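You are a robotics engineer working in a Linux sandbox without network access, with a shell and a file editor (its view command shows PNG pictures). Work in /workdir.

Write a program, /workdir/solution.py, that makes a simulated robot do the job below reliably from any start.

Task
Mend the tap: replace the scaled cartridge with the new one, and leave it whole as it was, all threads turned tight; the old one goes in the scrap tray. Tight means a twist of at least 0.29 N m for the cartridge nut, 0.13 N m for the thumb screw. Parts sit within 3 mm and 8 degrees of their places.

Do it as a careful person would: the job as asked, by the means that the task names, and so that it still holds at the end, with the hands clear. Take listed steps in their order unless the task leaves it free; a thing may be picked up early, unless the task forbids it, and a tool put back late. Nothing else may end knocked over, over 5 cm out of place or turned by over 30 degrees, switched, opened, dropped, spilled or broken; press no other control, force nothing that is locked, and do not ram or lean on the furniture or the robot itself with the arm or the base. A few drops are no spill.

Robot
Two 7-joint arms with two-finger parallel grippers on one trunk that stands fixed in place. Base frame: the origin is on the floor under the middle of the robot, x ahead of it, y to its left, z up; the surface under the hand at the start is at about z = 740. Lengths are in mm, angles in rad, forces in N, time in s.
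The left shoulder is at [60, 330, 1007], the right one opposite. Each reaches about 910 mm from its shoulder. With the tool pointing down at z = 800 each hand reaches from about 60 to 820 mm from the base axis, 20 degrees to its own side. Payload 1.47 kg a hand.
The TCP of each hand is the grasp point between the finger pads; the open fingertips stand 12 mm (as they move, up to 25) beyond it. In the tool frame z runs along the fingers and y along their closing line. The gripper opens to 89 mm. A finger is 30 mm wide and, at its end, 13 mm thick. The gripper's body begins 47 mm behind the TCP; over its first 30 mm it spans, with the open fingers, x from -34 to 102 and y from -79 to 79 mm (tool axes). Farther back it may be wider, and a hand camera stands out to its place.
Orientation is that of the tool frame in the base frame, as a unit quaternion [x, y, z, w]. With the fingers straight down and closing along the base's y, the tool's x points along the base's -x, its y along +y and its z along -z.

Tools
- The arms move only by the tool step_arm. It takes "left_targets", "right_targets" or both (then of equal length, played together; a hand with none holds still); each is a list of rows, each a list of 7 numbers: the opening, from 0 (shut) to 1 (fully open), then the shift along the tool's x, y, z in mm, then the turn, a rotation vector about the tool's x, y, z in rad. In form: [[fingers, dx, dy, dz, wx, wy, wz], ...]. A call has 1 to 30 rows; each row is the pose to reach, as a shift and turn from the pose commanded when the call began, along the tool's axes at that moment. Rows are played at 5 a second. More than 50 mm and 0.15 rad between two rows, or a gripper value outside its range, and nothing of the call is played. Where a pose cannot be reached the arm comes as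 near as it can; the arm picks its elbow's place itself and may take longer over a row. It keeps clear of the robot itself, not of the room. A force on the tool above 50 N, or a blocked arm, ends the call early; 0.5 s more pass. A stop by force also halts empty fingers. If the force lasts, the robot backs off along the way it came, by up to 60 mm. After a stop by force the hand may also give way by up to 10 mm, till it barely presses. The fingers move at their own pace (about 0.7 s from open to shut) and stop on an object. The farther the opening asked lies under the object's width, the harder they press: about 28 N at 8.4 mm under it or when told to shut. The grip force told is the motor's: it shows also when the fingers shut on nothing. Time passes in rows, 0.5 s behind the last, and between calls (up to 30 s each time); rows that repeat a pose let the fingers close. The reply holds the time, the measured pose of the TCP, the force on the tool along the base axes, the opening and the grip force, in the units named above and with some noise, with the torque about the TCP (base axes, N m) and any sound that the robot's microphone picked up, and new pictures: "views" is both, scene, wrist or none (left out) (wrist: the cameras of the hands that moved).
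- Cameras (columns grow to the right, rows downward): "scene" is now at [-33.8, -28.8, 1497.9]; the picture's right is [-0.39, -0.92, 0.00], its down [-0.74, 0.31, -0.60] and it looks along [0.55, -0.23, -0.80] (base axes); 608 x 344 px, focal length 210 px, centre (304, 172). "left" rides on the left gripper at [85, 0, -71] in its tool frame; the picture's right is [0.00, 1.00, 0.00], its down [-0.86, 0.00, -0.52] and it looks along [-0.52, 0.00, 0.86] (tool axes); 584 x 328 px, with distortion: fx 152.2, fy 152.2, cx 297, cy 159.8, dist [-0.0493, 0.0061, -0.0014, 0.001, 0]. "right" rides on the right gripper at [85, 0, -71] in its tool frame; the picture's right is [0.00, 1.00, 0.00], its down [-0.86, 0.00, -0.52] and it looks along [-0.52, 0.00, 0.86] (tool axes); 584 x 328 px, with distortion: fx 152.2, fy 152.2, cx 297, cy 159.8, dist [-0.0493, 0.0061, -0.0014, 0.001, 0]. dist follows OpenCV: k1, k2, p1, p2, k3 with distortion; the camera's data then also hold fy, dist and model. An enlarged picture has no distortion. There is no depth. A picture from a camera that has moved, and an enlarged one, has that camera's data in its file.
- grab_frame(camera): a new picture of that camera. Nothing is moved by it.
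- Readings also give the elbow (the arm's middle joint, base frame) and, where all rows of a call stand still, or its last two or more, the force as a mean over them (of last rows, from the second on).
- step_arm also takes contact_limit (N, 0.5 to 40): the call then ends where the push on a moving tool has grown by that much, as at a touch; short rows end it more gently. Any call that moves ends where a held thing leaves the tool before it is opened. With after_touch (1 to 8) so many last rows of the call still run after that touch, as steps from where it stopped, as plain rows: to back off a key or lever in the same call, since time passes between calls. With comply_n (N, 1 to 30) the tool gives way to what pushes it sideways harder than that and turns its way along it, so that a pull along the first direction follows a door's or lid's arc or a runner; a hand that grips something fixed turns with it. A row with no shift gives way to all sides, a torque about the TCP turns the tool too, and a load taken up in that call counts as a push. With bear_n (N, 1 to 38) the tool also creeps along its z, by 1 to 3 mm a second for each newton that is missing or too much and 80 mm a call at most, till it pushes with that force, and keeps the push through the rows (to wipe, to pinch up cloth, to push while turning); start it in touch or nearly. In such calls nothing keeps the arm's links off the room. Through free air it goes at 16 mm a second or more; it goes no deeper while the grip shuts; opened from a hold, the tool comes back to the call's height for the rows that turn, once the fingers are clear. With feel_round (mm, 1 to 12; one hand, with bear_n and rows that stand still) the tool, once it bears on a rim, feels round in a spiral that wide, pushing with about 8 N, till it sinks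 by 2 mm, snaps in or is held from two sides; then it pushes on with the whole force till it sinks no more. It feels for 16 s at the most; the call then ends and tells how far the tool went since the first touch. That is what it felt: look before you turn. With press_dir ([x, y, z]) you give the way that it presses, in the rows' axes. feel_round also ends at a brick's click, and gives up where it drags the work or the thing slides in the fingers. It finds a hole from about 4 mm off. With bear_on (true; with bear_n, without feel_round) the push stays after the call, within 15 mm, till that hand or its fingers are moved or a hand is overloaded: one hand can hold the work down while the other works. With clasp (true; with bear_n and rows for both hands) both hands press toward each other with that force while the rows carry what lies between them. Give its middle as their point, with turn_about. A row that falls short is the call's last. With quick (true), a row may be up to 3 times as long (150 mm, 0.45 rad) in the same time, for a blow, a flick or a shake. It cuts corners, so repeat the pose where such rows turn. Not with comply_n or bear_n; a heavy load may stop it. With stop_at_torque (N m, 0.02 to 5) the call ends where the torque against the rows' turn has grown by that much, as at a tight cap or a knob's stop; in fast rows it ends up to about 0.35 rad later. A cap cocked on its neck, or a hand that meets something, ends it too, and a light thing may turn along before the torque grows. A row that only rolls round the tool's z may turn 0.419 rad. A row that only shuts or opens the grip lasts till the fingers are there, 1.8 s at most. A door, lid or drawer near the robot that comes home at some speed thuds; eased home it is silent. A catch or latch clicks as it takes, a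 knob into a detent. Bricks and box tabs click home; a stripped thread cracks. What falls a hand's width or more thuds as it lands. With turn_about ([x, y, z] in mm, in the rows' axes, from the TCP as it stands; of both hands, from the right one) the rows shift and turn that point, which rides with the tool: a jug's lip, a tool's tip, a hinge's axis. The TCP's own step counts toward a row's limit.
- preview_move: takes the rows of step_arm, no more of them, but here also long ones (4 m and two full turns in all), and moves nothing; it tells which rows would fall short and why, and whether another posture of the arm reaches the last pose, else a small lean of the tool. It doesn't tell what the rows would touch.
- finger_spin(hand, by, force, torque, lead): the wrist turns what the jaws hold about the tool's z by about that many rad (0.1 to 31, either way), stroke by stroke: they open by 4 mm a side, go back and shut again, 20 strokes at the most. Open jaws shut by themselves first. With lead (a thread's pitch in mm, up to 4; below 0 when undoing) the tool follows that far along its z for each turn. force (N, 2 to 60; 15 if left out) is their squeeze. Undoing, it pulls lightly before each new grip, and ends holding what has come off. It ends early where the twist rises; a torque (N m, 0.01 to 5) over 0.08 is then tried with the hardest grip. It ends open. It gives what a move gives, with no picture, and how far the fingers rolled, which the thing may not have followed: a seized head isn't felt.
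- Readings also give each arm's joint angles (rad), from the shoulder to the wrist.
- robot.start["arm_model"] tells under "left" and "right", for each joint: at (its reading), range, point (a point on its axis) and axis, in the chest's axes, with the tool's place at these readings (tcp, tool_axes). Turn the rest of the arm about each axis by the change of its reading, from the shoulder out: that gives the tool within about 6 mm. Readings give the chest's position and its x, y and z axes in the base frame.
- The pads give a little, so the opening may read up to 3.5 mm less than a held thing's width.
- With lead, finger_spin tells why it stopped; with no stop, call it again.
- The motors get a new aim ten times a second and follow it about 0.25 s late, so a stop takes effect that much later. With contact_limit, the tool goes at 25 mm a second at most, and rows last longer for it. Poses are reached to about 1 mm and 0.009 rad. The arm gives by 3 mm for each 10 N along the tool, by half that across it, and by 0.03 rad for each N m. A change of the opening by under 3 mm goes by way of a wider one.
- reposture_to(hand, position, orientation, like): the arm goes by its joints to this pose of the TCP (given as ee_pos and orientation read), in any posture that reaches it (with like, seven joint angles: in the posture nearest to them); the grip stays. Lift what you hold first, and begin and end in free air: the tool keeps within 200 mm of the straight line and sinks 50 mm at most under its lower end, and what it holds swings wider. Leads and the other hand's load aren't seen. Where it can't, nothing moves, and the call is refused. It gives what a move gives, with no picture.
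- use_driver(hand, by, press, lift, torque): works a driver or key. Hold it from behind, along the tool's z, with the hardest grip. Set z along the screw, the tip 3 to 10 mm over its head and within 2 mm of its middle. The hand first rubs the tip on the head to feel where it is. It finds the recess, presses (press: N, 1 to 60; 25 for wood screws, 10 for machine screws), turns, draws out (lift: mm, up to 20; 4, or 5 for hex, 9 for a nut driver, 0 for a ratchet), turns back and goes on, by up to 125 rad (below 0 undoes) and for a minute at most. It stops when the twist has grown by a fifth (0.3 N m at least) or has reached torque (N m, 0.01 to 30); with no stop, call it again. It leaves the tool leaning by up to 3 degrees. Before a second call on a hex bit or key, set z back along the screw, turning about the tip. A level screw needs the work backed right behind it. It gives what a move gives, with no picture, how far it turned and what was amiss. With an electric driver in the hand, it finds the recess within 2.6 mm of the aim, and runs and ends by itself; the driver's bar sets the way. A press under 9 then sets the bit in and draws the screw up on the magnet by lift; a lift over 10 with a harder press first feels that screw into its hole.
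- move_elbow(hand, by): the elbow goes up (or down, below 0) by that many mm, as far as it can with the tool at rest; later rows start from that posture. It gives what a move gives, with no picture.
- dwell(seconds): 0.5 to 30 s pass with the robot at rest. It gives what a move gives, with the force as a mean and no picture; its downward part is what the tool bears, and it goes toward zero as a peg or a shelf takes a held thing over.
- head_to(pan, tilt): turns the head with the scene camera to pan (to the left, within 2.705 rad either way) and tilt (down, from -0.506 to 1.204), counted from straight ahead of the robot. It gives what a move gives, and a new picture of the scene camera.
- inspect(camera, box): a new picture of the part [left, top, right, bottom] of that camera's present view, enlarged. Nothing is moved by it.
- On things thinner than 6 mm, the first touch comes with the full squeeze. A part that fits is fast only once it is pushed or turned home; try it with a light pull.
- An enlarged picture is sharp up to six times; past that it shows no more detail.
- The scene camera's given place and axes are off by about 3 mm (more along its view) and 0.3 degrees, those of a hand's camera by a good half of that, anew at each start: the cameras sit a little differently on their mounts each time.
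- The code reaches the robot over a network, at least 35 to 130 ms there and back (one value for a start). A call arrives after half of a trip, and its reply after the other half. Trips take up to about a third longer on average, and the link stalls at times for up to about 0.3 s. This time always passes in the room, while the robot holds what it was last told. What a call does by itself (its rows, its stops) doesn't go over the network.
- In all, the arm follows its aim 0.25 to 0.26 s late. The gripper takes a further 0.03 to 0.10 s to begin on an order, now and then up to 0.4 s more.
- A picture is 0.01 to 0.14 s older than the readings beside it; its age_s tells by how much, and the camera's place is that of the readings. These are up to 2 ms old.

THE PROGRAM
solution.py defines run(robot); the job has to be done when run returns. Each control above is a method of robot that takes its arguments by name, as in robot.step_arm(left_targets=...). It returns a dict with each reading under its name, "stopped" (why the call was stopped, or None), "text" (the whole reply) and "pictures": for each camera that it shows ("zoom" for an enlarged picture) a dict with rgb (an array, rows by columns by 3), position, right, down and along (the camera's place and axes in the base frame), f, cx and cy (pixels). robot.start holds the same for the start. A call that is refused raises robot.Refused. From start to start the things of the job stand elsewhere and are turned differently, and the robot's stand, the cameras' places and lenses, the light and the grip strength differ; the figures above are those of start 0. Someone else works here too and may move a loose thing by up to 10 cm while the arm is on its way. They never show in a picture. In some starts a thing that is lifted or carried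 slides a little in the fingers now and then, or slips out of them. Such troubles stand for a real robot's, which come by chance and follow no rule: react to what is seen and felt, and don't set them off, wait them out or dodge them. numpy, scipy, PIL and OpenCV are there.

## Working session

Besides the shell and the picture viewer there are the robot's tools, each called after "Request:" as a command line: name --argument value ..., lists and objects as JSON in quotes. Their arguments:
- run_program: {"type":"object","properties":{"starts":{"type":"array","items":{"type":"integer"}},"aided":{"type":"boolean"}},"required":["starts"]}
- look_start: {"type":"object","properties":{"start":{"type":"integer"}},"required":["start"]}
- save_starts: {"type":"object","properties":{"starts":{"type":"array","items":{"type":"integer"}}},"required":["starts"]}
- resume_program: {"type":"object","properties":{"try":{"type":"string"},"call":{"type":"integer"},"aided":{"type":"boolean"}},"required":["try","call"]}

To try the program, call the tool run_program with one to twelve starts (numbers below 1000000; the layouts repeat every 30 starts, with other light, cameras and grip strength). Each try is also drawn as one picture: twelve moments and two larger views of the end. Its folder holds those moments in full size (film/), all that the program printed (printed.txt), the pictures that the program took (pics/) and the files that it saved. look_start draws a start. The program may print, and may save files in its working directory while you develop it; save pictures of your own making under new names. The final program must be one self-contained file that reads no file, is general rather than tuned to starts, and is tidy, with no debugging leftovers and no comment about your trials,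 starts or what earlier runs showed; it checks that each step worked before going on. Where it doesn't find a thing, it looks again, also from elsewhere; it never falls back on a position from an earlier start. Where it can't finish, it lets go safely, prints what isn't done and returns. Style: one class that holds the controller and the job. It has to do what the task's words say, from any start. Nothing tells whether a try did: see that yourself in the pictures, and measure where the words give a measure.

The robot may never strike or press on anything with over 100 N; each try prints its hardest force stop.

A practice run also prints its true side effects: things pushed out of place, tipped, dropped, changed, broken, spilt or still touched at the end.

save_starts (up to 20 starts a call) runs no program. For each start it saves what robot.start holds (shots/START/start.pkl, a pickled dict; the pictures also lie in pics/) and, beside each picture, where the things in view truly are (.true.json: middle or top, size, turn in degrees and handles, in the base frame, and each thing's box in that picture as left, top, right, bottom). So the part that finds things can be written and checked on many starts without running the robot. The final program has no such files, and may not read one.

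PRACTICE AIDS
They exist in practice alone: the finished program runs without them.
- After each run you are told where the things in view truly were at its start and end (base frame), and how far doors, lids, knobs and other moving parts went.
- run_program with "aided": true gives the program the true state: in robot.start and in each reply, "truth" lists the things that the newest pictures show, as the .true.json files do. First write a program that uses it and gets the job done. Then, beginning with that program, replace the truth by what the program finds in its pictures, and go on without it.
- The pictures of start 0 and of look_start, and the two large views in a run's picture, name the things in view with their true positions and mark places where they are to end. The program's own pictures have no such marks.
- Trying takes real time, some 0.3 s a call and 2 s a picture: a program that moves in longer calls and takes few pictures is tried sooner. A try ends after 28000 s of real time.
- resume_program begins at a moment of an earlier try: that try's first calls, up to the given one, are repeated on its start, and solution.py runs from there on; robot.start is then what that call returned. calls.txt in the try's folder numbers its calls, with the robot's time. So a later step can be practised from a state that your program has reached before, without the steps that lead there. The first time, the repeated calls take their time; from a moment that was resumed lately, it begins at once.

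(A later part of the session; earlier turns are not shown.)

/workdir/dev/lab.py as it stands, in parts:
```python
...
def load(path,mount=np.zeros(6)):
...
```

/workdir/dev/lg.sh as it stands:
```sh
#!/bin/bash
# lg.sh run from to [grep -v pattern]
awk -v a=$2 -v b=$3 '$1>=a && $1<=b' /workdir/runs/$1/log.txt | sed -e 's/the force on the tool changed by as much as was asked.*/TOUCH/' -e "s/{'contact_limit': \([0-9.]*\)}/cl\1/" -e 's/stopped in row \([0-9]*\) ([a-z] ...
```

```bash
cd /workdir && python3 - <<'E'
import json,glob,numpy as np,re
for f in sorted(glob.glob('runs/03[4-9]_*/')):
    vs=sorted(glob.glob(f+'v*.json'))
    if len(vs)<20: continue
    d=json.load(open(vs[19]))['poses']
    if 'leaflet' in d:
        p,R=map(np.array,d['leaflet']); b=np.array(d['body'][0])
        print(f[5:-1],(p-b).round(),'x',R[:,0].round(2),'z',R[:,2].round(2), 'mid',(p+R@[0,0,148]).round())
    else: print(f[5:-1],'none')
E
grep -n "leaflet" runs/039_start143/log.txt | head; ls runs/039_start143 | grep -v '^v' | head
```

```text
034_start100 [174. -53.   0.] x [-0.89 -0.02  0.45] z [0.45 0.01 0.89] mid [788. -51. 872.]
034_start101 [133.  58.  -1.] x [-0.89 -0.09  0.45] z [0.45 0.05 0.89] mid [697.  65. 872.]
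034_start102 [116.  59.   1.] x [-0.89 -0.06  0.45] z [0.45 0.03 0.89] mid [780.  14. 872.]
034_start103 [ 95. 108.  -1.] x [-0.89 -0.02  0.45] z [0.45 0.01 0.89] mid [759.  10. 872.]
034_start104 [132.  -1.   0.] x [-0.89 -0.07  0.45] z [0.45 0.04 0.89] mid [796.   5. 872.]
034_start105 [ 94. 112.   0.] x [-0.89  0.01  0.45] z [ 0.45 -0.01  0.89] mid [658. 161. 872.]
034_start106 [140. -27.  -1.] x [-0.89  0.    0.45] z [ 0.45 -0.    0.89] mid [754. -78. 872.]
034_start107 [ 85. 121.  -0.] x [-0.89 -0.01  0.45] z [0.45 0.   0.89] mid [699. 171. 872.]
034_start108 [92. 99.  0.] x [-0.89 -0.05  0.45] z [0.45 0.03 0.89] mid [606.  54. 872.]
034_start97 [150. -53.  -1.] x [-0.89 -0.1   0.45] z [0.45 0.05 0.89] mid [713. -95. 872.]
034_start98 [128. -32.   0.] x [-0.89  0.1   0.45] z [ 0.45 -0.05  0.89] mid [642. -40. 872.]
034_start99 [124.  89.  -0.] x [-0.89  0.02  0.45] z [ 0.45 -0.01  0.89] mid [688.  88. 872.]
035_start109 [134.  27.  -0.] x [-0.89 -0.02  0.45] z [0.45 0.01 0.89] mid [748. 128. 872.]
035_start110 [116. -36.  -0.] x [-0.89  0.04  0.45] z [ 0.45 -0.02  0.89] mid [631. -88. 872.]
035_start111 [ 147. -108.    0.] x [-0.89 -0.09  0.45] z [0.45 0.05 0.89] mid [ 711. -101.  872.]
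035_start112 [163. -45.  -0.] x [-0.89  0.07  0.45] z [ 0.45 -0.04  0.89] mid [ 776. -150.  872.]
035_start113 [132. -21.   0.] x [-0.89 -0.05  0.45] z [0.45 0.03 0.89] mid [ 746. -117.  872.]
035_start114 [152.  70.  -0.] x [-0.89  0.05  0.45] z [ 0.45 -0.02  0.89] mid [716. 116. 872.]
035_start115 [121. -25.  -0.] x [-0.89 -0.06  0.45] z [0.45 0.03 0.89] mid [635. -70. 872.]
035_start116 [154.  -2.  -0.] x [-0.89 -0.03  0.45] z [0.45 0.02 0.89] mid [668.   0. 872.]
035_start117 [135. -96.  -1.] x [-0.89 -0.04  0.45] z [0.45 0.02 0.89] mid [ 749. -143.  872.]
035_start118 [116.  93.  -0.] x [-0.88 -0.15  0.45] z [0.45 0.08 0.89] mid [729. 204. 872.]
035_start119 [132.  49.  -1.] x [-0.89  0.01  0.45] z [ 0.45 -0.    0.89] mid [646. 148. 872.]
035_start120 [121. -23.  -1.] x [-0.89 -0.03  0.45] z [0.45 0.02 0.89] mid [ 734. -120.  872.]
037_start121 [163. -34.  -0.] x [-0.89 -0.01  0.45] z [0.45 0.01 0.89] mid [877. -83. 872.]
037_start122 [110. -62.  -0.] x [-0.89 -0.07  0.45] z [0.45 0.04 0.89] mid [624.  -6. 872.]
037_start123 [140.   6.  -1.] x [-0.89  0.01  0.45] z [ 0.45 -0.01  0.89] mid [804.   5. 872.]
037_start124 [143.  36.   1.] x [-0.89  0.1   0.45] z [ 0.45 -0.05  0.89] mid [807. -72. 872.]
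037_start125 [159. -38.  -0.] x [-0.89 -0.02  0.45] z [0.45 0.01 0.89] mid [673. -86. 872.]
037_start126 [148.   9.   1.] x [-0.89  0.06  0.45] z [ 0.45 -0.03  0.89] mid [812.   4. 872.]
037_start127 [150. -54.   0.] x [-0.89 -0.11  0.45] z [0.45 0.05 0.89] mid [714. -96. 872.]
037_start128 [118. -32.  -0.] x [-0.89  0.1   0.45] z [ 0.45 -0.05  0.89] mid [631. -39. 872.]
037_start129 [124.  91.  -0.] x [-0.89  0.01  0.45] z [ 0.45 -0.01  0.89] mid [688.  91. 872.]
037_start2012 [113. -64.  -0.] x [-0.89 -0.08  0.45] z [0.45 0.04 0.89] mid [627.  -7. 872.]
037_start2021 [131.  58.  -0.] x [-0.89 -0.09  0.45] z [0.45 0.05 0.89] mid [695.  66. 872.]
037_start2023 [ 98. 109.  -1.] x [-0.89 -0.02  0.45] z [0.45 0.01 0.89] mid [762.  10. 872.]
038_start130 [180. -53.  -0.] x [-0.89 -0.02  0.45] z [0.45 0.01 0.89] mid [794. -52. 872.]
038_start131 [128.  53.  -1.] x [-0.89 -0.09  0.45] z [0.45 0.05 0.89] mid [691.  60. 872.]
038_start132 [110.  63.   0.] x [-0.89 -0.07  0.45] z [0.45 0.03 0.89] mid [773.  18. 872.]
038_start133 [ 96. 108.   0.] x [-0.89 -0.01  0.45] z [0.45 0.01 0.89] mid [760.   9. 872.]
038_start134 [132.  -4.   0.] x [-0.89 -0.08  0.45] z [0.45 0.04 0.89] mid [795.   2. 872.]
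038_start135 [ 92. 112.   0.] x [-0.89  0.01  0.45] z [ 0.45 -0.01  0.89] mid [656. 161. 872.]
038_start136 [135. -29.   0.] x [-0.89  0.    0.45] z [ 0.45 -0.    0.89] mid [750. -79. 872.]
038_start137 [ 81. 119.  -1.] x [-0.89 -0.01  0.45] z [0.45 0.   0.89] mid [695. 170. 872.]
038_start138 [91. 96. -0.] x [-0.89 -0.05  0.45] z [0.45 0.03 0.89] mid [605.  51. 872.]
038_start139 [136.  25.   0.] x [-0.89 -0.02  0.45] z [0.45 0.01 0.89] mid [749. 127. 872.]
038_start140 [114. -37.   0.] x [-0.89  0.04  0.45] z [ 0.45 -0.02  0.89] mid [628. -89. 872.]
038_start141 [ 146. -111.   -0.] x [-0.89 -0.09  0.45] z [0.45 0.04 0.89] mid [ 710. -105.  872.]
039_start142 [159. -43.  -1.] x [-0.89  0.07  0.45] z [ 0.45 -0.03  0.89] mid [ 773. -148.  872.]
039_start143 [126. -24.  -1.] x [-0.89 -0.06  0.45] z [0.45 0.03 0.89] mid [ 740. -120.  872.]
039_start144 [148.  71.  -0.] x [-0.89  0.05  0.45] z [ 0.45 -0.03  0.89] mid [712. 118. 872.]
039_start145 [121. -23.  -0.] x [-0.89 -0.06  0.45] z [0.45 0.03 0.89] mid [635. -68. 872.]
039_start146 [149.  -4.  -1.] x [-0.89 -0.03  0.45] z [0.45 0.02 0.89] mid [663.  -1. 872.]
039_start147 [136. -95.  -0.] x [-0.89 -0.04  0.45] z [0.45 0.02 0.89] mid [ 750. -143.  872.]
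039_start148 [108.  95.  -0.] x [-0.88 -0.14  0.45] z [0.45 0.07 0.89] mid [721. 207. 872.]
039_start149 [135.  50.  -0.] x [-0.89  0.01  0.45] z [ 0.45 -0.01  0.89] mid [649. 149. 872.]
039_start150 [118. -22.  -1.] x [-0.89 -0.04  0.45] z [0.45 0.02 0.89] mid [ 732. -119.  872.]
039_start151 [158. -35.  -0.] x [-0.89 -0.01  0.45] z [0.45 0.01 0.89] mid [872. -84. 872.]
039_start152 [113. -61.   0.] x [-0.89 -0.08  0.45] z [0.45 0.04 0.89] mid [627.  -5. 872.]
039_start153 [149.  11.  -0.] x [-0.89  0.01  0.45] z [ 0.45 -0.01  0.89] mid [813.  11. 872.]
24:  20  spot leaflet [v2] 5 [([ 673.4 -123.7  740. ] ln0.47 x-3.08 z0.06) 0.92]  0.1s
25:  20  spot leaflet [v2] 5 [([ 673.4 -123.7  740. ] ln0.47 x-3.08 z0.06) 0.92]  0.1s
26:  20  spot leaflet [v2] 5 [([ 673.4 -123.7  740. ] ln0.47 x-3.08 z0.06) 0.92]  0.1s
calls.txt
film
film.png
fits.jsonl
log.txt
pics
printed.txt
solution.py
```

```bash
cd /workdir && W=230 dev/lg.sh 039_start148 675 760 | grep -v " spot " | head -80
```

```text
 677 . 8 l [481.3 343.1 864.2] t0.00 y1.24 [0.4 -0. -0.4 2.4 -0. 0.8 -1.9] F [0.0, 0.5, 0.6] Mz 0.02 w 42.4 0.0 
 679 DROP new from [481. 342.9 816.5] to [377.0, 388.0, 757.0] t90 tap [546.8 100.2 740.4]
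 679 ! insert RuntimeError('the new cartridge slipped out of the fingers')
 679 ! put_on RuntimeError('the new cartridge slipped out of the fingers')
 679 > make_safe l
 681 . 3 l [481. 342.9 864.2] t0.00 y1.24 [0.4 -0. -0.4 2.4 -0. 0.8 -1.9] F [-0.6, 0.6, -0.2] Mz 0.02 w 0.0 22.7 
 682 . 1 l [481. 342.9 864.2] t0.00 y1.24 [0.4 -0. -0.4 2.4 -0. 0.8 -1.9] F [0.5, 0.0, -0.9] Mz 0.01 w 30.3 0.1 
 684 . 5 l [481.7 343.6 904. ] t0.00 y1.24 [0.4 -0.1 -0.4 2.3 -0. 0.9 -1.9] F [0.6, -0.3, 0.1] Mz 0.0 w 30.3 0.0 
 684 > locate l new
 684 > watch_tap l
 688 . 18 l [546.8 100.4 1010. ] t0.00 y2.70 [0.5 0.2 -0.1 1.7 0. 1.3 -0. ] F [0.0, 0.4, 0.5] Mz 0.03 w 89.0 0.0 
 688 > examine l new ([546.8 100.2 816.9] ln0.00 x3.14 z-0.64)
 693 . 14 l [546.1 100.1 924.2] t0.00 y-0.00 [0.4 0.3 0.1 1.8 -0. 1. -2.7] F [0.1, 0.3, -0.3] Mz 0.0 w 89.0 0.1 
 693 < examine [([521.2 103.6 864.3] ln2.31 x3.09 z-0.08) 0.19] ERR[167.5 -286.4 84.1] t132/90 dyaw 32
 700 . 18 l [415.8 400.2 1120.4] t0.00 y0.75 [0.1 -0.4 -0.2 2. -0.1 1.5 -2.5] F [-0.1, -0.9, -1.3] Mz -0.01 w 89.0 0.1 
 700 > examine l new ([402.5 368.5 757.3] ln1.57 x-2.97 z2.51)
 707 . 14 l [376. 387.9 846.4] t0.00 y0.75 [0.1 -0.3 -0.3 2.7 -0.1 0.7 -2.5] F [0.3, 0.0, -0.6] Mz 0.01 w 89.0 0.0 
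 712 . 9 l [376.1 387.4 847. ] t0.00 y2.67 [-0.2 -0.3 -0. 2.7 -0. 0.7 -0.6] F [0.1, 0.6, -0.5] Mz 0.01 w 89.0 0.0 
 712 any new [v85 v84] [([404. 368.3 758.4] ln1.59 x0.91 z2.52) 0.50] ERR[0.4 -0.2 -0.6] t90/90 dyaw -92 5.1s
 712 < examine [([404. 368.3 758.4] ln1.59 x0.91 z2.52) 0.50] ERR[0.4 -0.2 -0.6] t90/90 dyaw -92
 712 < locate ([404. 368.3 758.4] ln1.59 x0.91 z2.52) ERR[0.4 -0.2 -0.6] t90/90 dyaw -92
 712 > put_on l new
 712 > watch_tap l
 721 . 17 l [547.9 99.6 1010. ] t0.00 y2.70 [0.1 0.2 0.4 1.6 -0.1 1.3 0.1] F [0.3, -0.7, 0.1] Mz -0.03 w 89.0 0.1 
 721 > locate l new
 721 > examine l new ([404. 368.3 758.4] ln1.59 x0.91 z2.52)
 726 . 18 l [376.8 387.8 817.7] t0.00 y2.70 [-0.2 -0.2 0. 2.8 0. 0.6 -0.6] F [0.1, 0.4, 0.0] Mz -0.01 w 89.0 0.1 
 731 . 12 l [376.9 387.2 847.6] t0.00 y4.62 [-0.5 -0.3 0.3 2.7 0.1 0.7 1.2] F [0.7, 0.0, 0.5] Mz 0.02 w 89.0 0.1 
 731 any new [v88 v87] [([403. 367.8 757. ] ln1.58 x0.93 z2.51) 0.50] ERR[-0.2 -0.1 -1.5] t90/90 dyaw -91 6.2s
 731 < examine [([403. 367.8 757. ] ln1.58 x0.93 z2.51) 0.50] ERR[-0.2 -0.1 -1.5] t90/90 dyaw -91
 731 < locate ([403. 367.8 757. ] ln1.58 x0.93 z2.51) ERR[-0.2 -0.1 -1.5] t90/90 dyaw -91
 731 > pick_up l new ([403. 367.8 757. ] ln1.58 x0.93 z2.51)
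 741 . 13 l [359.3 399. 806.9] t0.60 y5.65 [-0.3 -0.3 -0.1 2.9 1.3 0.5 0.9] F [-0.4, -0.6, 0.5] Mz 0.01 w 49.9 0.1 
 744 . 9 l [379.2 385. 771.7] t0.60 y5.65 [-0.2 -0.1 -0.1 2.8 1.6 0.5 0.7] F [-0.9, 0.7, -0.6] Mz 0.02 w 49.9 0.0 cl5 
 744 . 1 l [379.3 385. 771.9] t0.60 y5.65 [-0.2 -0.1 -0.1 2.8 1.6 0.5 0.7] F [0.3, -0.2, 0.0] Mz 0.02 w 35.0 28.2 
 744 > way_out l ([379.1 385.2 775. ] ln2.54 x2.51 z-0.63)
 744 > lift l
 746 . 4 l [379.1 385.6 791.2] t0.60 y5.65 [-0.2 -0.2 -0.1 2.9 1.5 0.5 0.8] F [0.5, -0.6, -0.5] Mz 0.0 w 35.0 27.9 cl35 
 746 > park l
 750 . 28 l [375.3 321.7 838.1] t0.63 y5.04 [0.5 -0.6 -0.9 3.2 -0. -0. 1.5] F [0.6, -0.8, -0.4] Mz 0.02 w 35.0 27.7 {'OOR': "row 8 (row 8: the arm would meet the robot's body; short by 10.0 mm and 0.035 rad)"}
 750 ! park RuntimeError('the left arm does not reach')
 750 ! put_on RuntimeError('the left arm does not reach')
 750 > make_safe l
 750 > lift l
 752 . 3 l [376. 322. 853.] t0.63 y5.04 [0.4 -0.7 -0.9 3.2 -0.2 0.1 1.7] F [0.3, -1.9, -0.6] Mz 0.0 w 35.0 27.3 cl35 
 752 > park l
 752 . 24 l [376. 317.4 852.4] t0.63 y5.03 [0.5 -0.7 -0.9 3.2 -0.2 0.1 1.7] F [1.1, -0.4, -1.1] Mz 0.0 w 35.0 27.7 {'OOR': "row 1 (row 1: the arm would meet the robot's body; short by 11.0 mm and 0.052 rad)"}
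 752 ! park RuntimeError('the left arm does not reach')
 752 > lift l
 754 . 3 l [376.1 317.4 868.3] t0.63 y5.03 [0.4 -0.8 -0.8 3.2 -0.2 0.1 1.7] F [1.2, -0.1, -0.3] Mz 0.01 w 35.0 28.0 cl35 
 754 > set_down l [366.8 -184.8 740.4] 2.11 0.98
 760 . 28 l [360.9 -174.8 804.6] t0.00 y2.11 [0.9 0.6 0.2 1.7 -0.1 0.8 0.1] F [0.4, 0.9, 0.6] Mz 0.0 w 35.0 28.2 
 760 > in_hand l
 760 < in_hand 0.59 ([-17. -0.2 28.7] ln2.17 x0.83 z0.01)ERR[-0.3 1.2 -0.7] t56/56 dyaw -26
```

```bash
cd /workdir && W=230 dev/lg.sh 039_start148 760 830 | grep -v " spot " | head -70
```

```text
 760 . 28 l [360.9 -174.8 804.6] t0.00 y2.11 [0.9 0.6 0.2 1.7 -0.1 0.8 0.1] F [0.4, 0.9, 0.6] Mz 0.0 w 35.0 28.2 
 760 > in_hand l
 760 < in_hand 0.59 ([-17. -0.2 28.7] ln2.17 x0.83 z0.01)ERR[-0.3 1.2 -0.7] t56/56 dyaw -26
 762 . 2 l [362. -176. 795.1] t0.00 y2.11 [0.9 0.6 0.2 1.7 -0.1 0.8 0.1] F [0.2, 0.1, -0.2] Mz 0.0 w 35.0 27.8 cl4 
 764 . 15 l [361.7 -175.6 781.5] t0.00 y2.11 [0.9 0.6 0.1 1.7 -0.1 0.8 0.1] F [0.2, 0.3, 1.0] Mz 0.0 w 35.0 28.0 cl2.5 r7 TOUCH
 764 > let_go l
 765 . 1 l [361.6 -175.3 782. ] t0.00 y2.11 [0.9 0.6 0.1 1.7 -0.1 0.8 0.1] F [-0.4, -0.9, -0.6] Mz -0.02 w 35.0 27.7 
 766 . 1 l [361.6 -175.7 782.4] t0.00 y2.11 [0.9 0.6 0.1 1.7 -0.1 0.8 0.1] F [-0.8, -0.4, 0.5] Mz 0.0 w 47.9 0.0 
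 768 . 5 l [362.4 -175.6 827.4] t0.00 y2.11 [0.9 0.6 0.2 1.7 -0.1 0.9 0.1] F [0.5, 0.4, 0.1] Mz 0.0 w 47.9 0.0 
 769 . 3 l [362.3 -175.6 827.4] t0.00 y2.11 [0.9 0.6 0.2 1.7 -0.1 0.9 0.1] F [0.0, -0.2, 1.1] Mz -0.02 w 47.9 0.1 
 770 . 1 l [362.3 -175.6 827.4] t0.00 y2.11 [0.9 0.6 0.2 1.7 -0.1 0.9 0.1] F [-0.5, 0.0, 0.8] Mz -0.01 w 62.1 0.1 
 771 . 5 l [361.9 -176.4 868.1] t0.00 y2.11 [0.9 0.5 0.2 1.7 -0.1 1. 0.1] F [-0.1, -0.4, -0.2] Mz 0.01 w 62.1 0.1 
 771 > put_on l new
 771 > watch_tap l
 776 . 17 l [546. 100.5 1011.7] t0.01 y2.70 [0.5 0.2 -0.1 1.7 0. 1.3 -0. ] F [-0.6, 0.8, 0.1] Mz 0.01 w 88.5 0.0 
 776 > locate l new
 776 > examine l new ([353. -161. 754.2] ln0.98 x-1.87 z-1.04)
 781 . 17 l [366. -185.4 837.7] t0.00 y2.70 [0.9 0.6 0.1 1.6 -0.1 0.9 0.6] F [-0.1, 0.6, -0.7] Mz 0.0 w 88.5 0.0 
 785 . 9 l [375.9 -192.8 847.4] t0.00 y0.81 [0.7 0.6 0.5 1.6 -0.3 1. -1.1] F [0.3, 0.4, 0.1] Mz 0.01 w 88.5 0.1 
 785 any new [v92 v91] [([357.9 -164.6 758.4] ln1.57 x0.57 z-1.01) 0.47] ERR[-0.2 1.6 -0.1] t90/90 dyaw 90 5.1s
 785 < examine [([357.9 -164.6 758.4] ln1.57 x0.57 z-1.01) 0.47] ERR[-0.2 1.6 -0.1] t90/90 dyaw 90
 785 < locate ([357.9 -164.6 758.4] ln1.57 x0.57 z-1.01) ERR[-0.2 1.6 -0.1] t90/90 dyaw 90
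 785 > pick_up l new ([357.9 -164.6 758.4] ln1.57 x0.57 z-1.01)
 792 . 12 l [377.9 -196.9 815.1] t0.41 y1.10 [1. 1.3 0.3 0.4 -0.3 1.9 -1. ] F [0.0, 0.0, -0.9] Mz -0.01 w 50.0 0.1 {'OOR': 'row 6 (row 6: the arm is stretched; short by 4.0 mm and 0.052 rad)'}
 795 . 9 l [369.4 -182.7 774.4] t0.48 y2.13 [1. 1.3 0.2 0.6 -0.1 1.8 0.1] F [-0.6, 0.0, -0.1] Mz -0.04 w 50.0 0.1 cl5 
 796 . 1 l [370.2 -182.5 774.3] t0.48 y2.13 [1. 1.3 0.2 0.6 -0.1 1.8 0.1] F [0.3, 0.2, -0.1] Mz 0.0 w 34.6 27.9 
 796 > way_out l ([369.4 -182.8 777.1] ln2.66 x-1.01 z2.13)
 796 > lift l
 797 . 3 l [369.6 -182.9 788.7] t0.48 y2.13 [1. 1.3 0.2 0.5 -0.1 1.8 0.1] F [0.2, -0.6, -0.4] Mz 0.01 w 34.6 27.9 cl35 
 797 > park l
 802 . 21 l [351.6 -182.5 816.3] t1.09 y3.01 [1.9 0.7 -0.6 2. -1.3 0.7 2.4] F [0.1, 0.2, -0.3] Mz -0.03 w 34.6 27.9 
 802 > is_bare l
 802 < is_bare True 
 802 > set_down l [366.8 -184.8 740.4] 3.01 0.00
 804 . 6 l [350.9 -183. 788.3] t1.09 y3.01 [1.9 0.7 -0.6 2. -1.4 0.6 2.5] F [-0.5, 0.3, -0.1] Mz 0.0 w 34.6 28.2 
 804 > in_hand l
 804 < in_hand 0.51 ([-11.4 0.1 24.5] ln2.03 x-0.44 z-0.00)ERR[0.2 0.7 -2.1] t1/0 dyaw 57
 806 . 2 l [350.4 -182.2 778.2] t1.11 y3.01 [1.9 0.8 -0.6 2. -1.4 0.7 2.5] F [-0.2, 0.8, 0.1] Mz 0.0 w 34.6 28.4 cl4 
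 808 . 14 l [350.4 -182.4 764.6] t1.11 y3.01 [1.9 0.8 -0.6 2. -1.4 0.6 2.6] F [0.1, 0.3, 0.5] Mz 0.02 w 34.6 27.8 cl2.5 r6 TOUCH
 808 > let_go l
 809 . 1 l [350.4 -182.4 764.6] t1.11 y3.01 [1.9 0.8 -0.6 2. -1.4 0.6 2.6] F [-0.3, -1.2, -0.2] Mz 0.0 w 34.6 28.6 
 810 . 1 l [350.6 -182.6 765.4] t1.11 y3.01 [1.9 0.8 -0.6 2. -1.4 0.6 2.6] F [0.0, -0.5, 0.2] Mz 0.03 w 48.9 0.1 
 811 . 5 l [313.1 -176.8 784.1] t1.11 y3.01 [2. 0.7 -0.6 2. -1.3 0.7 2.5] F [0.6, 0.0, -0.1] Mz -0.03 w 48.9 0.0 
 811 > locate l new
 811 > examine l new ([366.8 -184.9 740. ] ln0.00 x0.07 z1.03)
 813 . 20 l [316.2 -177.2 855.1] t1.05 y3.02 [1.9 0.5 -0.6 2.1 -1.3 0.7 2.3] F [-0.5, 0.3, -0.6] Mz 0.01 w 88.8 0.0 {'OOR': 'row 6 (row 6: the arm would meet the other arm; short by 4.0 mm and 0.087 rad)'}
 816 . 19 l [316.2 -177.2 855.3] t1.05 y3.02 [1.9 0.5 -0.6 2.1 -1.3 0.7 2.3] F [-0.3, -0.2, -0.2] Mz 0.01 w 88.8 0.1 {'OOR': 'row 2 (row 2: the arm would meet the other arm; short by 3.0 mm and 0.052 rad)'}
 816 any new [v96 v95] [([372. -185.4 739.9] ln0.01 x0.84 z-2.07) 0.64] ERR[-0.1 2.5 -0.1] t0/0 dyaw 91 5.2s
 816 key [([372.1 -185.8 739.2] ln0.00 x-0.73 z-2.10) 0.21] ERR[0.2 0.2 -0.8] t0/0 dyaw 1
 823 . 19 l [316.2 -177.2 855.3] t1.05 y3.02 [1.9 0.5 -0.6 2.1 -1.3 0.7 2.3] F [-0.4, -0.4, 0.3] Mz 0.02 w 88.8 0.2 {'OOR': 'row 2 (row 2: the arm would meet the other arm; short by 3.0 mm and 0.052 rad)'}
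 823 key [([372.1 -185.8 739.2] ln0.00 x-0.74 z-2.06) 0.22] ERR[0.2 0.2 -0.8] t0/0 dyaw 0
 825 . 19 l [316.2 -177.2 855.3] t1.05 y3.02 [1.9 0.5 -0.6 2.1 -1.3 0.7 2.3] F [-0.5, 0.0, -0.1] Mz 0.03 w 88.8 0.1 {'OOR': 'row 2 (row 2: the arm would meet the other arm; short by 3.0 mm and 0.052 rad)'}
 825 key [([372.1 -185.8 739.2] ln0.00 x-0.74 z-2.00) 0.22] ERR[0.2 0.2 -0.8] t0/0 dyaw 0
 825 < examine [([372.1 -185.8 739.2] ln0.00 x-0.74 z-2.00) 0.64] ERR[0.2 0.2 -0.8] t0/0 dyaw 0
 825 < locate ([372.1 -185.8 739.2] ln0.00 x-0.74 z-2.00) ERR[0.2 0.2 -0.8] t0/0 dyaw 0
 825 > pick_up l new ([372.1 -185.8 739.2] ln0.00 x-0.74 z-2.00)
 828 . 17 l [316.2 -177.2 855.3] t1.05 y3.02 [1.9 0.5 -0.6 2.1 -1.3 0.7 2.3] F [-0.3, -0.1, 0.0] Mz -0.02 w 49.5 0.0 {'OOR': 'row 2 (row 2: the arm would meet the other arm; short by 2.0 mm and 0.052 rad)'}
 829 . 18 l [316.2 -177.2 855.3] t1.05 y3.02 [1.9 0.5 -0.6 2.1 -1.3 0.7 2.3] F [-0.1, 0.6, 0.1] Mz -0.01 w 49.5 0.1 cl5 {'OOR': 'row 1 (row 1: the arm would meet the other arm; short by 5.0 mm and 0.07 rad)'}
 829 ! pick_up RuntimeError('the left arm does not reach')
 829 ! put_on RuntimeError('the left arm does not reach')
 829 > make_safe l
 830 . 3 l [316.2 -177.2 855.3] t1.05 y3.02 [1.9 0.5 -0.6 2.1 -1.3 0.7 2.3] F [-0.4, -0.6, -0.4] Mz -0.02 w 49.5 0.0 
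```

```bash
cd /workdir && grep -n "DROP\|CATCH\|row 16" runs/039_start144/log.txt | cut -c1-200; grep -n "does not go on" runs/039_start144/log.txt | head -3 | cut -c1-100
```

```text
126: 167     DROP new from [392.2 -84.  760.7] to [410.0, -95.0, 773.0] tilt 0 tap [497.3  50.2 740.2]
290: 339   DROP dome from [421.3 157.1 831.7] to [485.0, 161.0, 758.0] tilt 0 tap [497.3  50.2 740.2]
368: 450  CATCH nut 12.7
415: 504   DROP nut from [331.5 289.9 811.2] to [388.0, 189.0, 751.0] tilt 180 tap [497.3  50.2 740.2]
542: 692  ! park Refused('row 16 steps farther than a row can; nothing moved')
543: 692 ! set_aside Refused('row 16 steps farther than a row can; nothing moved')
730: 882  ! insert RuntimeError('the cartridge nut does not go on')
731: 882 ! put_on RuntimeError('the cartridge nut does not go on')
827:1021  ! insert RuntimeError('the cartridge nut does not go on')
```

```bash
cd /workdir && W=200 dev/lg.sh 039_start144 670 700 | grep -v " spot " | head -30; echo; W=200 dev/lg.sh 039_start144 740 885 | grep -v " spot " | head -130
```

```text
 672 . 15 l [410.3 431.1 805.3] t0.60 y1.79 [-0.2 0.1 0.2 2.5 -0.8 0.9 -0.7] F [-0.6, -0.2, -0.3] Mz 0.02 w 60.6 0.0 
 674 . 8 l [405.2 452.4 773.6] t0.60 y1.79 [-0.2 0.2 0.1 2.5 -0.9 0.8 -0.6] F [0.1, 0.0, -0.3] Mz 0.01 w 60.6 0.0 cl5 
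 676 . 1 l [405.1 452.6 773.4] t0.60 y1.79 [-0.2 0.2 0.1 2.5 -0.9 0.8 -0.6] F [0.4, -0.2, -0.5] Mz -0.01 w 45.6 27.6 
 676 > way_out l ([405.7 452. 776.9] ln2.54 x-1.35 z1.79)
 676 > lift l
 677 . 3 l [405.9 452. 788.9] t0.60 y1.79 [-0.2 0.1 0.1 2.5 -0.9 0.8 -0.7] F [0.5, -0.2, -0.8] Mz -0.01 w 45.6 27.1 cl35 
 677 > park l
 682 . 23 l [319.2 294. 816.6] t0.99 y4.92 [0.2 0.2 0.4 2.4 -0.7 1.4 2.9] F [-0.3, 0.7, -0.7] Mz 0.0 w 45.6 27.7 
 682 > is_bare l
 682 < is_bare False 
 690 . 30 l [352. -266.8 860.7] t0.93 y1.18 [0. 1.1 1.1 1.8 -0. 0.4 -1.3] F [-0.2, -0.4, 0.1] Mz -0.02 w 45.4 27.6 
 692 . 7 l [352.8 -285.3 815.6] t0.99 y1.10 [0.1 1.2 1.1 1.7 -0.1 0.3 -1.4] F [-0.2, 0.5, -1.0] Mz -0.03 w 45.4 27.5 
 692 > is_bare l
 692 < is_bare False 
 692 ! park Refused('row 16 steps farther than a row can; nothing moved')
 692 ! set_aside Refused('row 16 steps farther than a row can; nothing moved')
 692 > make_safe l
 692 > lift l
 694 . 3 l [352.9 -285.1 832.1] t0.99 y1.10 [0.1 1.2 1.1 1.7 -0.1 0.3 -1.4] F [0.4, 0.0, -0.8] Mz 0.02 w 45.4 27.4 cl35 
 694 > park l
 700 . 30 l [320. 293.2 831. ] t0.99 y3.44 [0.1 0.2 0.5 2.4 -0.6 1.5 1.4] F [0.8, -0.3, -0.8] Mz -0.01 w 45.4 27.2 

 740 . 1 r [496.1 51.4 868. ] t0.01 y-0.60 [0.6 0.5 0.1 1.7 -0.1 1. -1.8] F [-1.3, -1.1, 0.6] Mz -0.03 w 34.8 27.7 
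 740 > lift r
 742 . 6 r [497.6 51.6 903.4] t0.01 y-0.60 [0.6 0.4 0.1 1.7 -0.1 1. -1.8] F [-0.4, 0.0, 0.4] Mz -0.01 w 34.8 27.6 cl35 
 742 > park r
 742 > put_in_tray r 0.00
 745 . 12 r [497.8 -23.5 849.2] t0.01 y-0.60 [0.5 0.3 0.1 1.9 -0. 0.8 -1.9] F [0.9, 0.5, -1.1] Mz -0.02 w 34.8 27.7 
 748 . 9 r [531.5 -144.9 851. ] t0.00 y-0.54 [0.4 0.3 0. 2.1 -0. 0.8 -2.2] F [-0.9, -0.4, -0.6] Mz -0.03 w 34.8 27.9 
 748 > set_down r [532.4 -145.3 744.2] -0.54 0.00
 750 . 6 r [530.9 -145.4 818.5] t0.00 y-0.54 [0.4 0.3 0. 2.1 -0. 0.7 -2.2] F [-0.6, 0.6, -0.5] Mz 0.0 w 34.8 27.9 
 750 > in_hand r
 750 < in_hand 0.59 ([-1.8 0.5 52.6] ln3.14 x-0.63 z-0.30)ERR[0.2 -0. -0.1] t0/0 dyaw 1
 752 . 2 r [531. -145.3 808.7] t0.01 y-0.54 [0.3 0.3 0. 2.1 -0. 0.7 -2.2] F [0.4, 1.0, -1.1] Mz 0.0 w 34.8 28.2 cl4 
 754 . 15 r [530.2 -144.2 797. ] t0.01 y-0.54 [0.3 0.4 0. 2.1 -0. 0.7 -2.2] F [0.3, -0.4, 1.5] Mz -0.01 w 34.8 28.0 cl2.5 r6 TOUCH
 754 > let_go r
 754 . 1 r [529.3 -143.1 797.9] t0.01 y-0.54 [0.3 0.4 0. 2.1 -0. 0.7 -2.2] F [0.2, -0.1, 0.1] Mz 0.01 w 34.8 28.2 
 755 . 1 r [529.4 -143.1 798. ] t0.01 y-0.54 [0.3 0.4 0. 2.1 -0. 0.7 -2.2] F [0.2, -1.6, 0.1] Mz 0.02 w 48.8 0.1 
 757 . 5 r [531.8 -143.7 845.2] t0.01 y-0.54 [0.3 0.3 0. 2.1 -0. 0.8 -2.2] F [0.0, 0.5, -0.1] Mz 0.01 w 48.8 0.1 
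 757 > locate r old
 757 > examine r old ([532.3 -145.2 743.8] ln0.00 x-3.05 z-0.29)
 758 . 3 r [532.6 -144.8 852.5] t0.00 y-0.54 [0.3 0.3 0. 2.1 -0. 0.8 -2.2] F [0.8, -0.1, 0.0] Mz 0.01 w 88.9 0.0 
 758 < examine [([530.5 -144.5 743.8] ln0.01 x-3.06 z0.56) 0.60] ERR[0.2 -0.5 -0.2] t0/0 dyaw 0
 758 < locate ([530.5 -144.5 743.8] ln0.01 x-3.06 z0.56) ERR[0.2 -0.5 -0.2] t0/0 dyaw 0
 758 > put_on r new
 758 > watch_tap r
 764 . 22 r [302. -551.4 1099.3] t0.00 y-1.30 [-0.1 -0.6 -0.5 2.1 -0.2 1.5 -2.3] F [0.0, -0.1, 0.7] Mz -0.03 w 88.9 0.1 
 768 . 19 l [499.6 51.7 1009.4] t0.00 y2.57 [1.5 0.3 -1. 1.7 0.2 1.3 -0.2] F [-0.3, -0.4, -0.2] Mz 0.02 w 88.9 0.0 
 768 > locate l new
 768 > examine l new ([419.6 -84.2 739.6] ln0.00 x2.20 z-2.01)
 768 > unwind l
 771 . 9 l [422.7 101.8 1049.3] t0.01 y2.58 [1.6 -0.3 -0.9 2. -0.3 1.4 0.2] F [-1.2, 0.3, 0.5] Mz 0.02 w 88.9 0.0 
 772 . move_elbow l [422.9 101.6 1049.1] t0.00 y2.58 [1.4 -0.3 -0.8 2. -0.2 1.3 0.1] F [0.7, -1.5, 0.3] Mz -0.01 w 88.9 0.1 {'hand': 'left', 'by': 300} {'OOR': 'row 1'}
 774 . reposture_to l [423.1 101.7 1049.6] t0.01 y2.58 [0.6 -0.2 0. 2. -0. 1.3 0. ] F [-0.1, 0.0, -0.5] Mz 0.02 w 88.9 0.1 {'hand': 'left', 'position': [422.9, 101.6, 1049.1], 'orientation': [0.96, -0
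 779 . 21 l [420.1 -85. 847.1] t0.01 y4.89 [0.8 0.4 0.1 1.9 -0. 0.9 2.6] F [0.1, 0.5, 0.4] Mz -0.03 w 88.9 0.1 
 779 key [([418.9 -84.4 739.7] ln0.01 x2.20 z-1.74) 0.57] ERR[0. 0.7 -0.3] t0/0 dyaw -1
 779 < examine [([418.9 -84.4 739.7] ln0.01 x2.20 z-1.74) 0.59] ERR[0. 0.7 -0.3] t0/0 dyaw -1
 779 < locate ([418.9 -84.4 739.7] ln0.01 x2.20 z-1.74) ERR[0. 0.7 -0.3] t0/0 dyaw -1
 779 > pick_up l new ([418.9 -84.4 739.7] ln0.01 x2.20 z-1.74)
 784 . 18 l [415.9 -86.6 838.7] t0.00 y-0.34 [0.1 0.6 0.9 1.9 -0.6 1. -2.2] F [0.1, 0.3, 0.8] Mz -0.02 w 49.7 0.0 
 787 . 11 l [418.3 -84.9 788.6] t0.00 y-0.34 [0.1 0.7 0.8 1.9 -0.7 0.9 -2.2] F [0.6, 0.4, 0.2] Mz 0.01 w 49.7 0.1 cl5 
 788 . 1 l [419.1 -84.9 789.4] t0.01 y-0.34 [0.1 0.7 0.8 1.9 -0.7 0.9 -2.2] F [1.1, -1.4, 2.4] Mz 0.01 w 35.0 28.4 
 788 > way_out l ([418.7 -84.7 790.7] ln3.14 x2.80 z1.52)
 788 > lift l
 789 . 3 l [417.6 -85.3 803.9] t0.01 y-0.34 [0.1 0.7 0.8 1.9 -0.6 0.9 -2.2] F [-0.7, -0.8, -0.3] Mz 0.0 w 35.0 27.4 cl35 
 789 > insert l new
 792 . 13 l [460.1 -14.6 842.8] t0.00 y0.60 [0. 0.4 0.7 2. -0.4 0.9 -1.6] F [-0.3, 0.1, -0.9] Mz 0.03 w 35.0 27.9 
 795 . 12 l [495. 51.3 899.5] t0.00 y0.60 [-0.1 0.3 0.8 2. -0.2 1. -1.8] F [0.2, 0.2, -0.2] Mz -0.02 w 35.0 28.1 
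 795 > in_hand l
 795 < in_hand 0.53 ([1.2 0.2 49. ] ln3.14 x0.54 z-0.31)ERR[-0.7 -0.4 0.5] t0/0 dyaw 1
 795 > lower_into l ([498.5 50.8 864.2] ln3.14 x-2.60 z-2.29) 26.00 5
 797 . 2 l [498.6 51. 892.6] t0.00 y0.54 [-0.1 0.3 0.8 1.9 -0.3 1. -1.8] F [-0.4, 0.0, -1.6] Mz -0.04 w 35.0 28.1 cl5 
 800 . 11 l [498.3 49.9 865.6] t0.01 y0.54 [-0.1 0.4 0.7 2. -0.3 0.9 -1.8] F [-0.3, 0.9, -0.7] Mz -0.02 w 35.0 27.9 cl5 r11 TOUCH
 800 < lower_into 1.41 
 800 > let_go l
 800 . 1 l [498.3 49.8 865.7] t0.01 y0.54 [-0.1 0.4 0.7 2. -0.3 0.9 -1.8] F [-0.1, 2.5, 0.7] Mz 0.02 w 35.0 27.7 
 801 . 1 l [498.2 49. 865.5] t0.01 y0.54 [-0.1 0.4 0.7 2. -0.3 0.9 -1.8] F [-0.8, -0.6, 1.1] Mz -0.01 w 47.6 0.0 
 803 . 5 l [498.8 49.8 916. ] t0.01 y0.54 [-0.1 0.3 0.8 1.9 -0.2 1. -1.9] F [-0.1, 0.4, -0.4] Mz 0.01 w 47.6 0.1 
 803 > sits l new
 805 . 6 l [497.2 49.3 923.8] t0.00 y0.00 [-0.2 0.3 0.8 1.9 -0.3 1.1 -2.4] F [-0.3, 0.2, 0.5] Mz -0.01 w 88.8 0.0 
 805 < sits True 
 805 > put_on l nut
 805 > watch_tap l
 809 . 14 l [497.6 50.1 1010.6] t0.00 y2.57 [0. 0.2 0.6 1.7 -0.1 1.3 0.1] F [-0.6, 0.0, 0.3] Mz 0.03 w 88.8 0.0 
 809 > locate l nut
 809 > examine l nut ([318.4 305.9 740.3] ln0.00 x1.78 z1.01)
 814 . 17 l [319.8 308.3 802.8] t0.00 y2.57 [-0.1 -0.4 0.2 3. 0.2 0.6 -0.6] F [0.4, 0.0, 0.9] Mz 0.0 w 88.8 0.1 
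 814 < examine [([318.8 307. 740.1] ln0.01 x1.79 z2.70) 0.48] ERR[-0.3 0.1 0.1] t0/180 dyaw 17
 814 < locate ([318.8 307. 740.1] ln0.01 x1.79 z2.70) ERR[-0.3 0.1 0.1] t0/180 dyaw 17
 814 > pick_up l nut ([318.8 307. 740.1] ln0.01 x1.79 z2.70)
 815 . 3 l [317.4 307.3 794. ] t0.01 y2.57 [-0.1 -0.4 0.3 3. 0.2 0.5 -0.6] F [-0.3, -0.5, -0.3] Mz -0.01 w 61.1 0.0 
 817 . 6 l [318.7 306. 767.8] t0.01 y2.57 [-0.1 -0.2 0.3 3. 0.2 0.4 -0.6] F [-0.3, -0.1, -0.6] Mz -0.07 w 61.1 0.2 cl5 
 818 . 1 l [318.6 305.9 767.9] t0.01 y2.57 [-0.1 -0.2 0.3 3. 0.2 0.4 -0.6] F [-0.7, 0.0, -0.4] Mz -0.04 w 45.1 27.3 
 818 > way_out l ([318.5 306.9 770.4] ln3.13 x-0.57 z-0.45)
 818 > lift l
 820 . 3 l [317.8 305.9 781.5] t0.01 y2.57 [-0.1 -0.3 0.3 3. 0.2 0.4 -0.6] F [0.6, -0.1, -0.3] Mz 0.01 w 45.1 28.1 cl35 
 820 > insert l nut
 824 . 20 l [461.1 115.9 824.7] t0.00 y4.97 [-0.4 0.3 0.9 2.3 -0.3 0.7 2.6] F [0.6, -0.6, -0.8] Mz 0.02 w 45.1 27.7 
 828 . 16 l [495.8 50.6 898.2] t0.00 y4.97 [-0.3 0.4 1. 1.9 -0.4 1. 2.7] F [-0.6, -0.8, -0.4] Mz -0.03 w 45.1 27.7 
 828 > in_hand l
 828 < in_hand 0.56 ([-0.9 0.3 27.8] ln3.14 x-2.36 z-2.71)ERR[0.3 -0.3 -0.6] t0/179 dyaw 17
 828 > lower_into l ([496.8 51.2 860. ] ln3.14 x1.83 z-1.74) 16.00 5
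 830 . 4 l [495.8 51.5 878.7] t0.00 y4.97 [-0.3 0.4 0.9 2. -0.4 1. 2.7] F [-0.3, 0.6, 1.8] Mz -0.01 w 45.1 27.5 cl5 
 832 . 8 l [495.8 51.3 878.5] t0.00 y4.97 [-0.3 0.4 0.9 2. -0.4 1. 2.7] F [0.5, -0.2, 0.9] Mz 0.02 w 45.1 28.1 cl5 r2 TOUCH
 832 < lower_into 18.52 
 848 . 3 l [495.5 49.7 878.5] t0.01 y4.97 [-0.2 0.4 0.9 2. -0.3 0.9 2.6] F [2.4, 0.4, 5.8] Mz 0.03 w 45.1 27.7 {'bear_n': 8, 'feel_round': 2} {'the left tool went since the first touch': [-0.7, -1.1, 
 848 > lift l
 850 . 4 l [491.4 50.6 897.5] t0.01 y4.97 [-0.2 0.3 0.9 2. -0.3 1. 2.6] F [0.3, 0.9, -1.1] Mz -0.02 w 45.1 27.7 cl35 
 851 . 4 l [498.4 51.4 898.9] t0.01 y4.97 [-0.2 0.3 0.9 1.9 -0.3 1. 2.6] F [-0.4, -0.5, -0.4] Mz -0.01 w 45.1 28.2 
 851 > in_hand l
 851 < in_hand 0.61 ([0.2 0.3 25.9] ln3.13 x-2.36 z-2.83)ERR[-0.3 0.5 2. ] t0/180 dyaw 17
 851 > lower_into l ([497. 50.2 858.1] ln3.13 x1.83 z-1.62) 16.00 5
 853 . 5 l [498.7 50.8 892. ] t0.01 y4.97 [-0.2 0.4 0.8 2. -0.3 1. 2.6] F [0.4, -0.5, -0.8] Mz 0.02 w 45.1 28.0 cl5 r3 TOUCH
 853 < lower_into 33.92 
 856 . 3 l [498.4 51.5 878.5] t0.01 y4.97 [-0.2 0.4 0.8 2. -0.3 0.9 2.6] F [0.2, 0.5, 0.1] Mz -0.03 w 45.1 28.4 {'bear_n': 8, 'feel_round': 3} r3 it sank and bears again, or is held from two sides; th
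 856 > lift l
 857 . 4 l [498.4 51.7 897.2] t0.01 y4.97 [-0.2 0.3 0.8 2. -0.3 1. 2.6] F [-0.8, 0.6, -0.8] Mz 0.04 w 45.1 27.9 cl35 
 859 . 3 l [497.1 50.1 895.1] t0.01 y4.97 [-0.2 0.3 0.8 2. -0.3 1. 2.6] F [0.4, -0.4, -1.0] Mz -0.02 w 45.1 28.1 
 859 > in_hand l
 859 < in_hand 0.60 ([0.1 0.3 25.7] ln3.13 x-2.36 z-2.80)ERR[0.4 1.1 2.4] t0/180 dyaw 17
 859 > lower_into l ([497. 50.3 857.9] ln3.13 x1.83 z-1.65) 16.00 5
 861 . 4 l [497. 49.3 878.7] t0.01 y4.97 [-0.2 0.4 0.8 2. -0.3 0.9 2.6] F [-0.4, 0.3, -0.6] Mz 0.02 w 45.1 27.7 cl5 r4 TOUCH
 861 < lower_into 20.76 
 868 . 3 l [495.1 51.1 879. ] t0.03 y4.97 [-0.2 0.3 0.8 2. -0.3 0.9 2.6] F [1.3, -0.7, 0.0] Mz -0.03 w 45.1 28.0 {'bear_n': 8, 'feel_round': 4} r3 it sank and bears again, or is held from two sides; t
 868 > lift l
 870 . 4 l [494. 50.6 898.3] t0.03 y4.97 [-0.2 0.3 0.8 2. -0.3 0.9 2.6] F [-0.1, 0.2, -0.4] Mz -0.02 w 45.1 28.2 cl35 
 871 . 3 l [495.6 49.7 895.6] t0.02 y4.97 [-0.2 0.3 0.8 2. -0.3 0.9 2.6] F [0.0, -0.5, -1.0] Mz 0.02 w 45.1 27.1 
 871 > in_hand l
 871 < in_hand 0.60 ([0.3 0.3 25.7] ln3.13 x-2.36 z-2.85)ERR[0. 0.7 1.9] t0/180 dyaw 17
 871 > lower_into l ([497. 50.2 857.9] ln3.13 x1.83 z-1.60) 16.00 5
 873 . 4 l [497.5 49.7 878.5] t0.02 y4.97 [-0.2 0.3 0.8 2. -0.3 0.9 2.6] F [0.2, 0.2, 1.0] Mz 0.02 w 45.1 27.6 cl5 r4 TOUCH
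 873 < lower_into 20.57 
 881 . 3 l [494.5 51.4 878.8] t0.04 y4.97 [-0.2 0.3 0.8 2. -0.3 0.9 2.6] F [1.2, -0.3, 0.1] Mz 0.0 w 45.1 27.8 {'bear_n': 8, 'feel_round': 5} r3 it sank and bears again, or is held from two sides; the
 881 > lift l
 882 . 4 l [494.9 51.1 897.3] t0.04 y4.97 [-0.2 0.3 0.8 2. -0.2 0.9 2.6] F [0.6, -0.2, -0.3] Mz -0.01 w 45.1 27.9 cl35 
 882 ! insert RuntimeError('the cartridge nut does not go on')
 882 ! put_on RuntimeError('the cartridge nut does not go on')
 882 > make_safe l
 882 > lift l
 883 . 3 l [495.3 51.5 913.4] t0.04 y4.97 [-0.2 0.3 0.8 2. -0.2 1. 2.6] F [0.7, 0.2, -0.5] Mz 0.07 w 45.1 27.3 cl35 
 883 > park l
```

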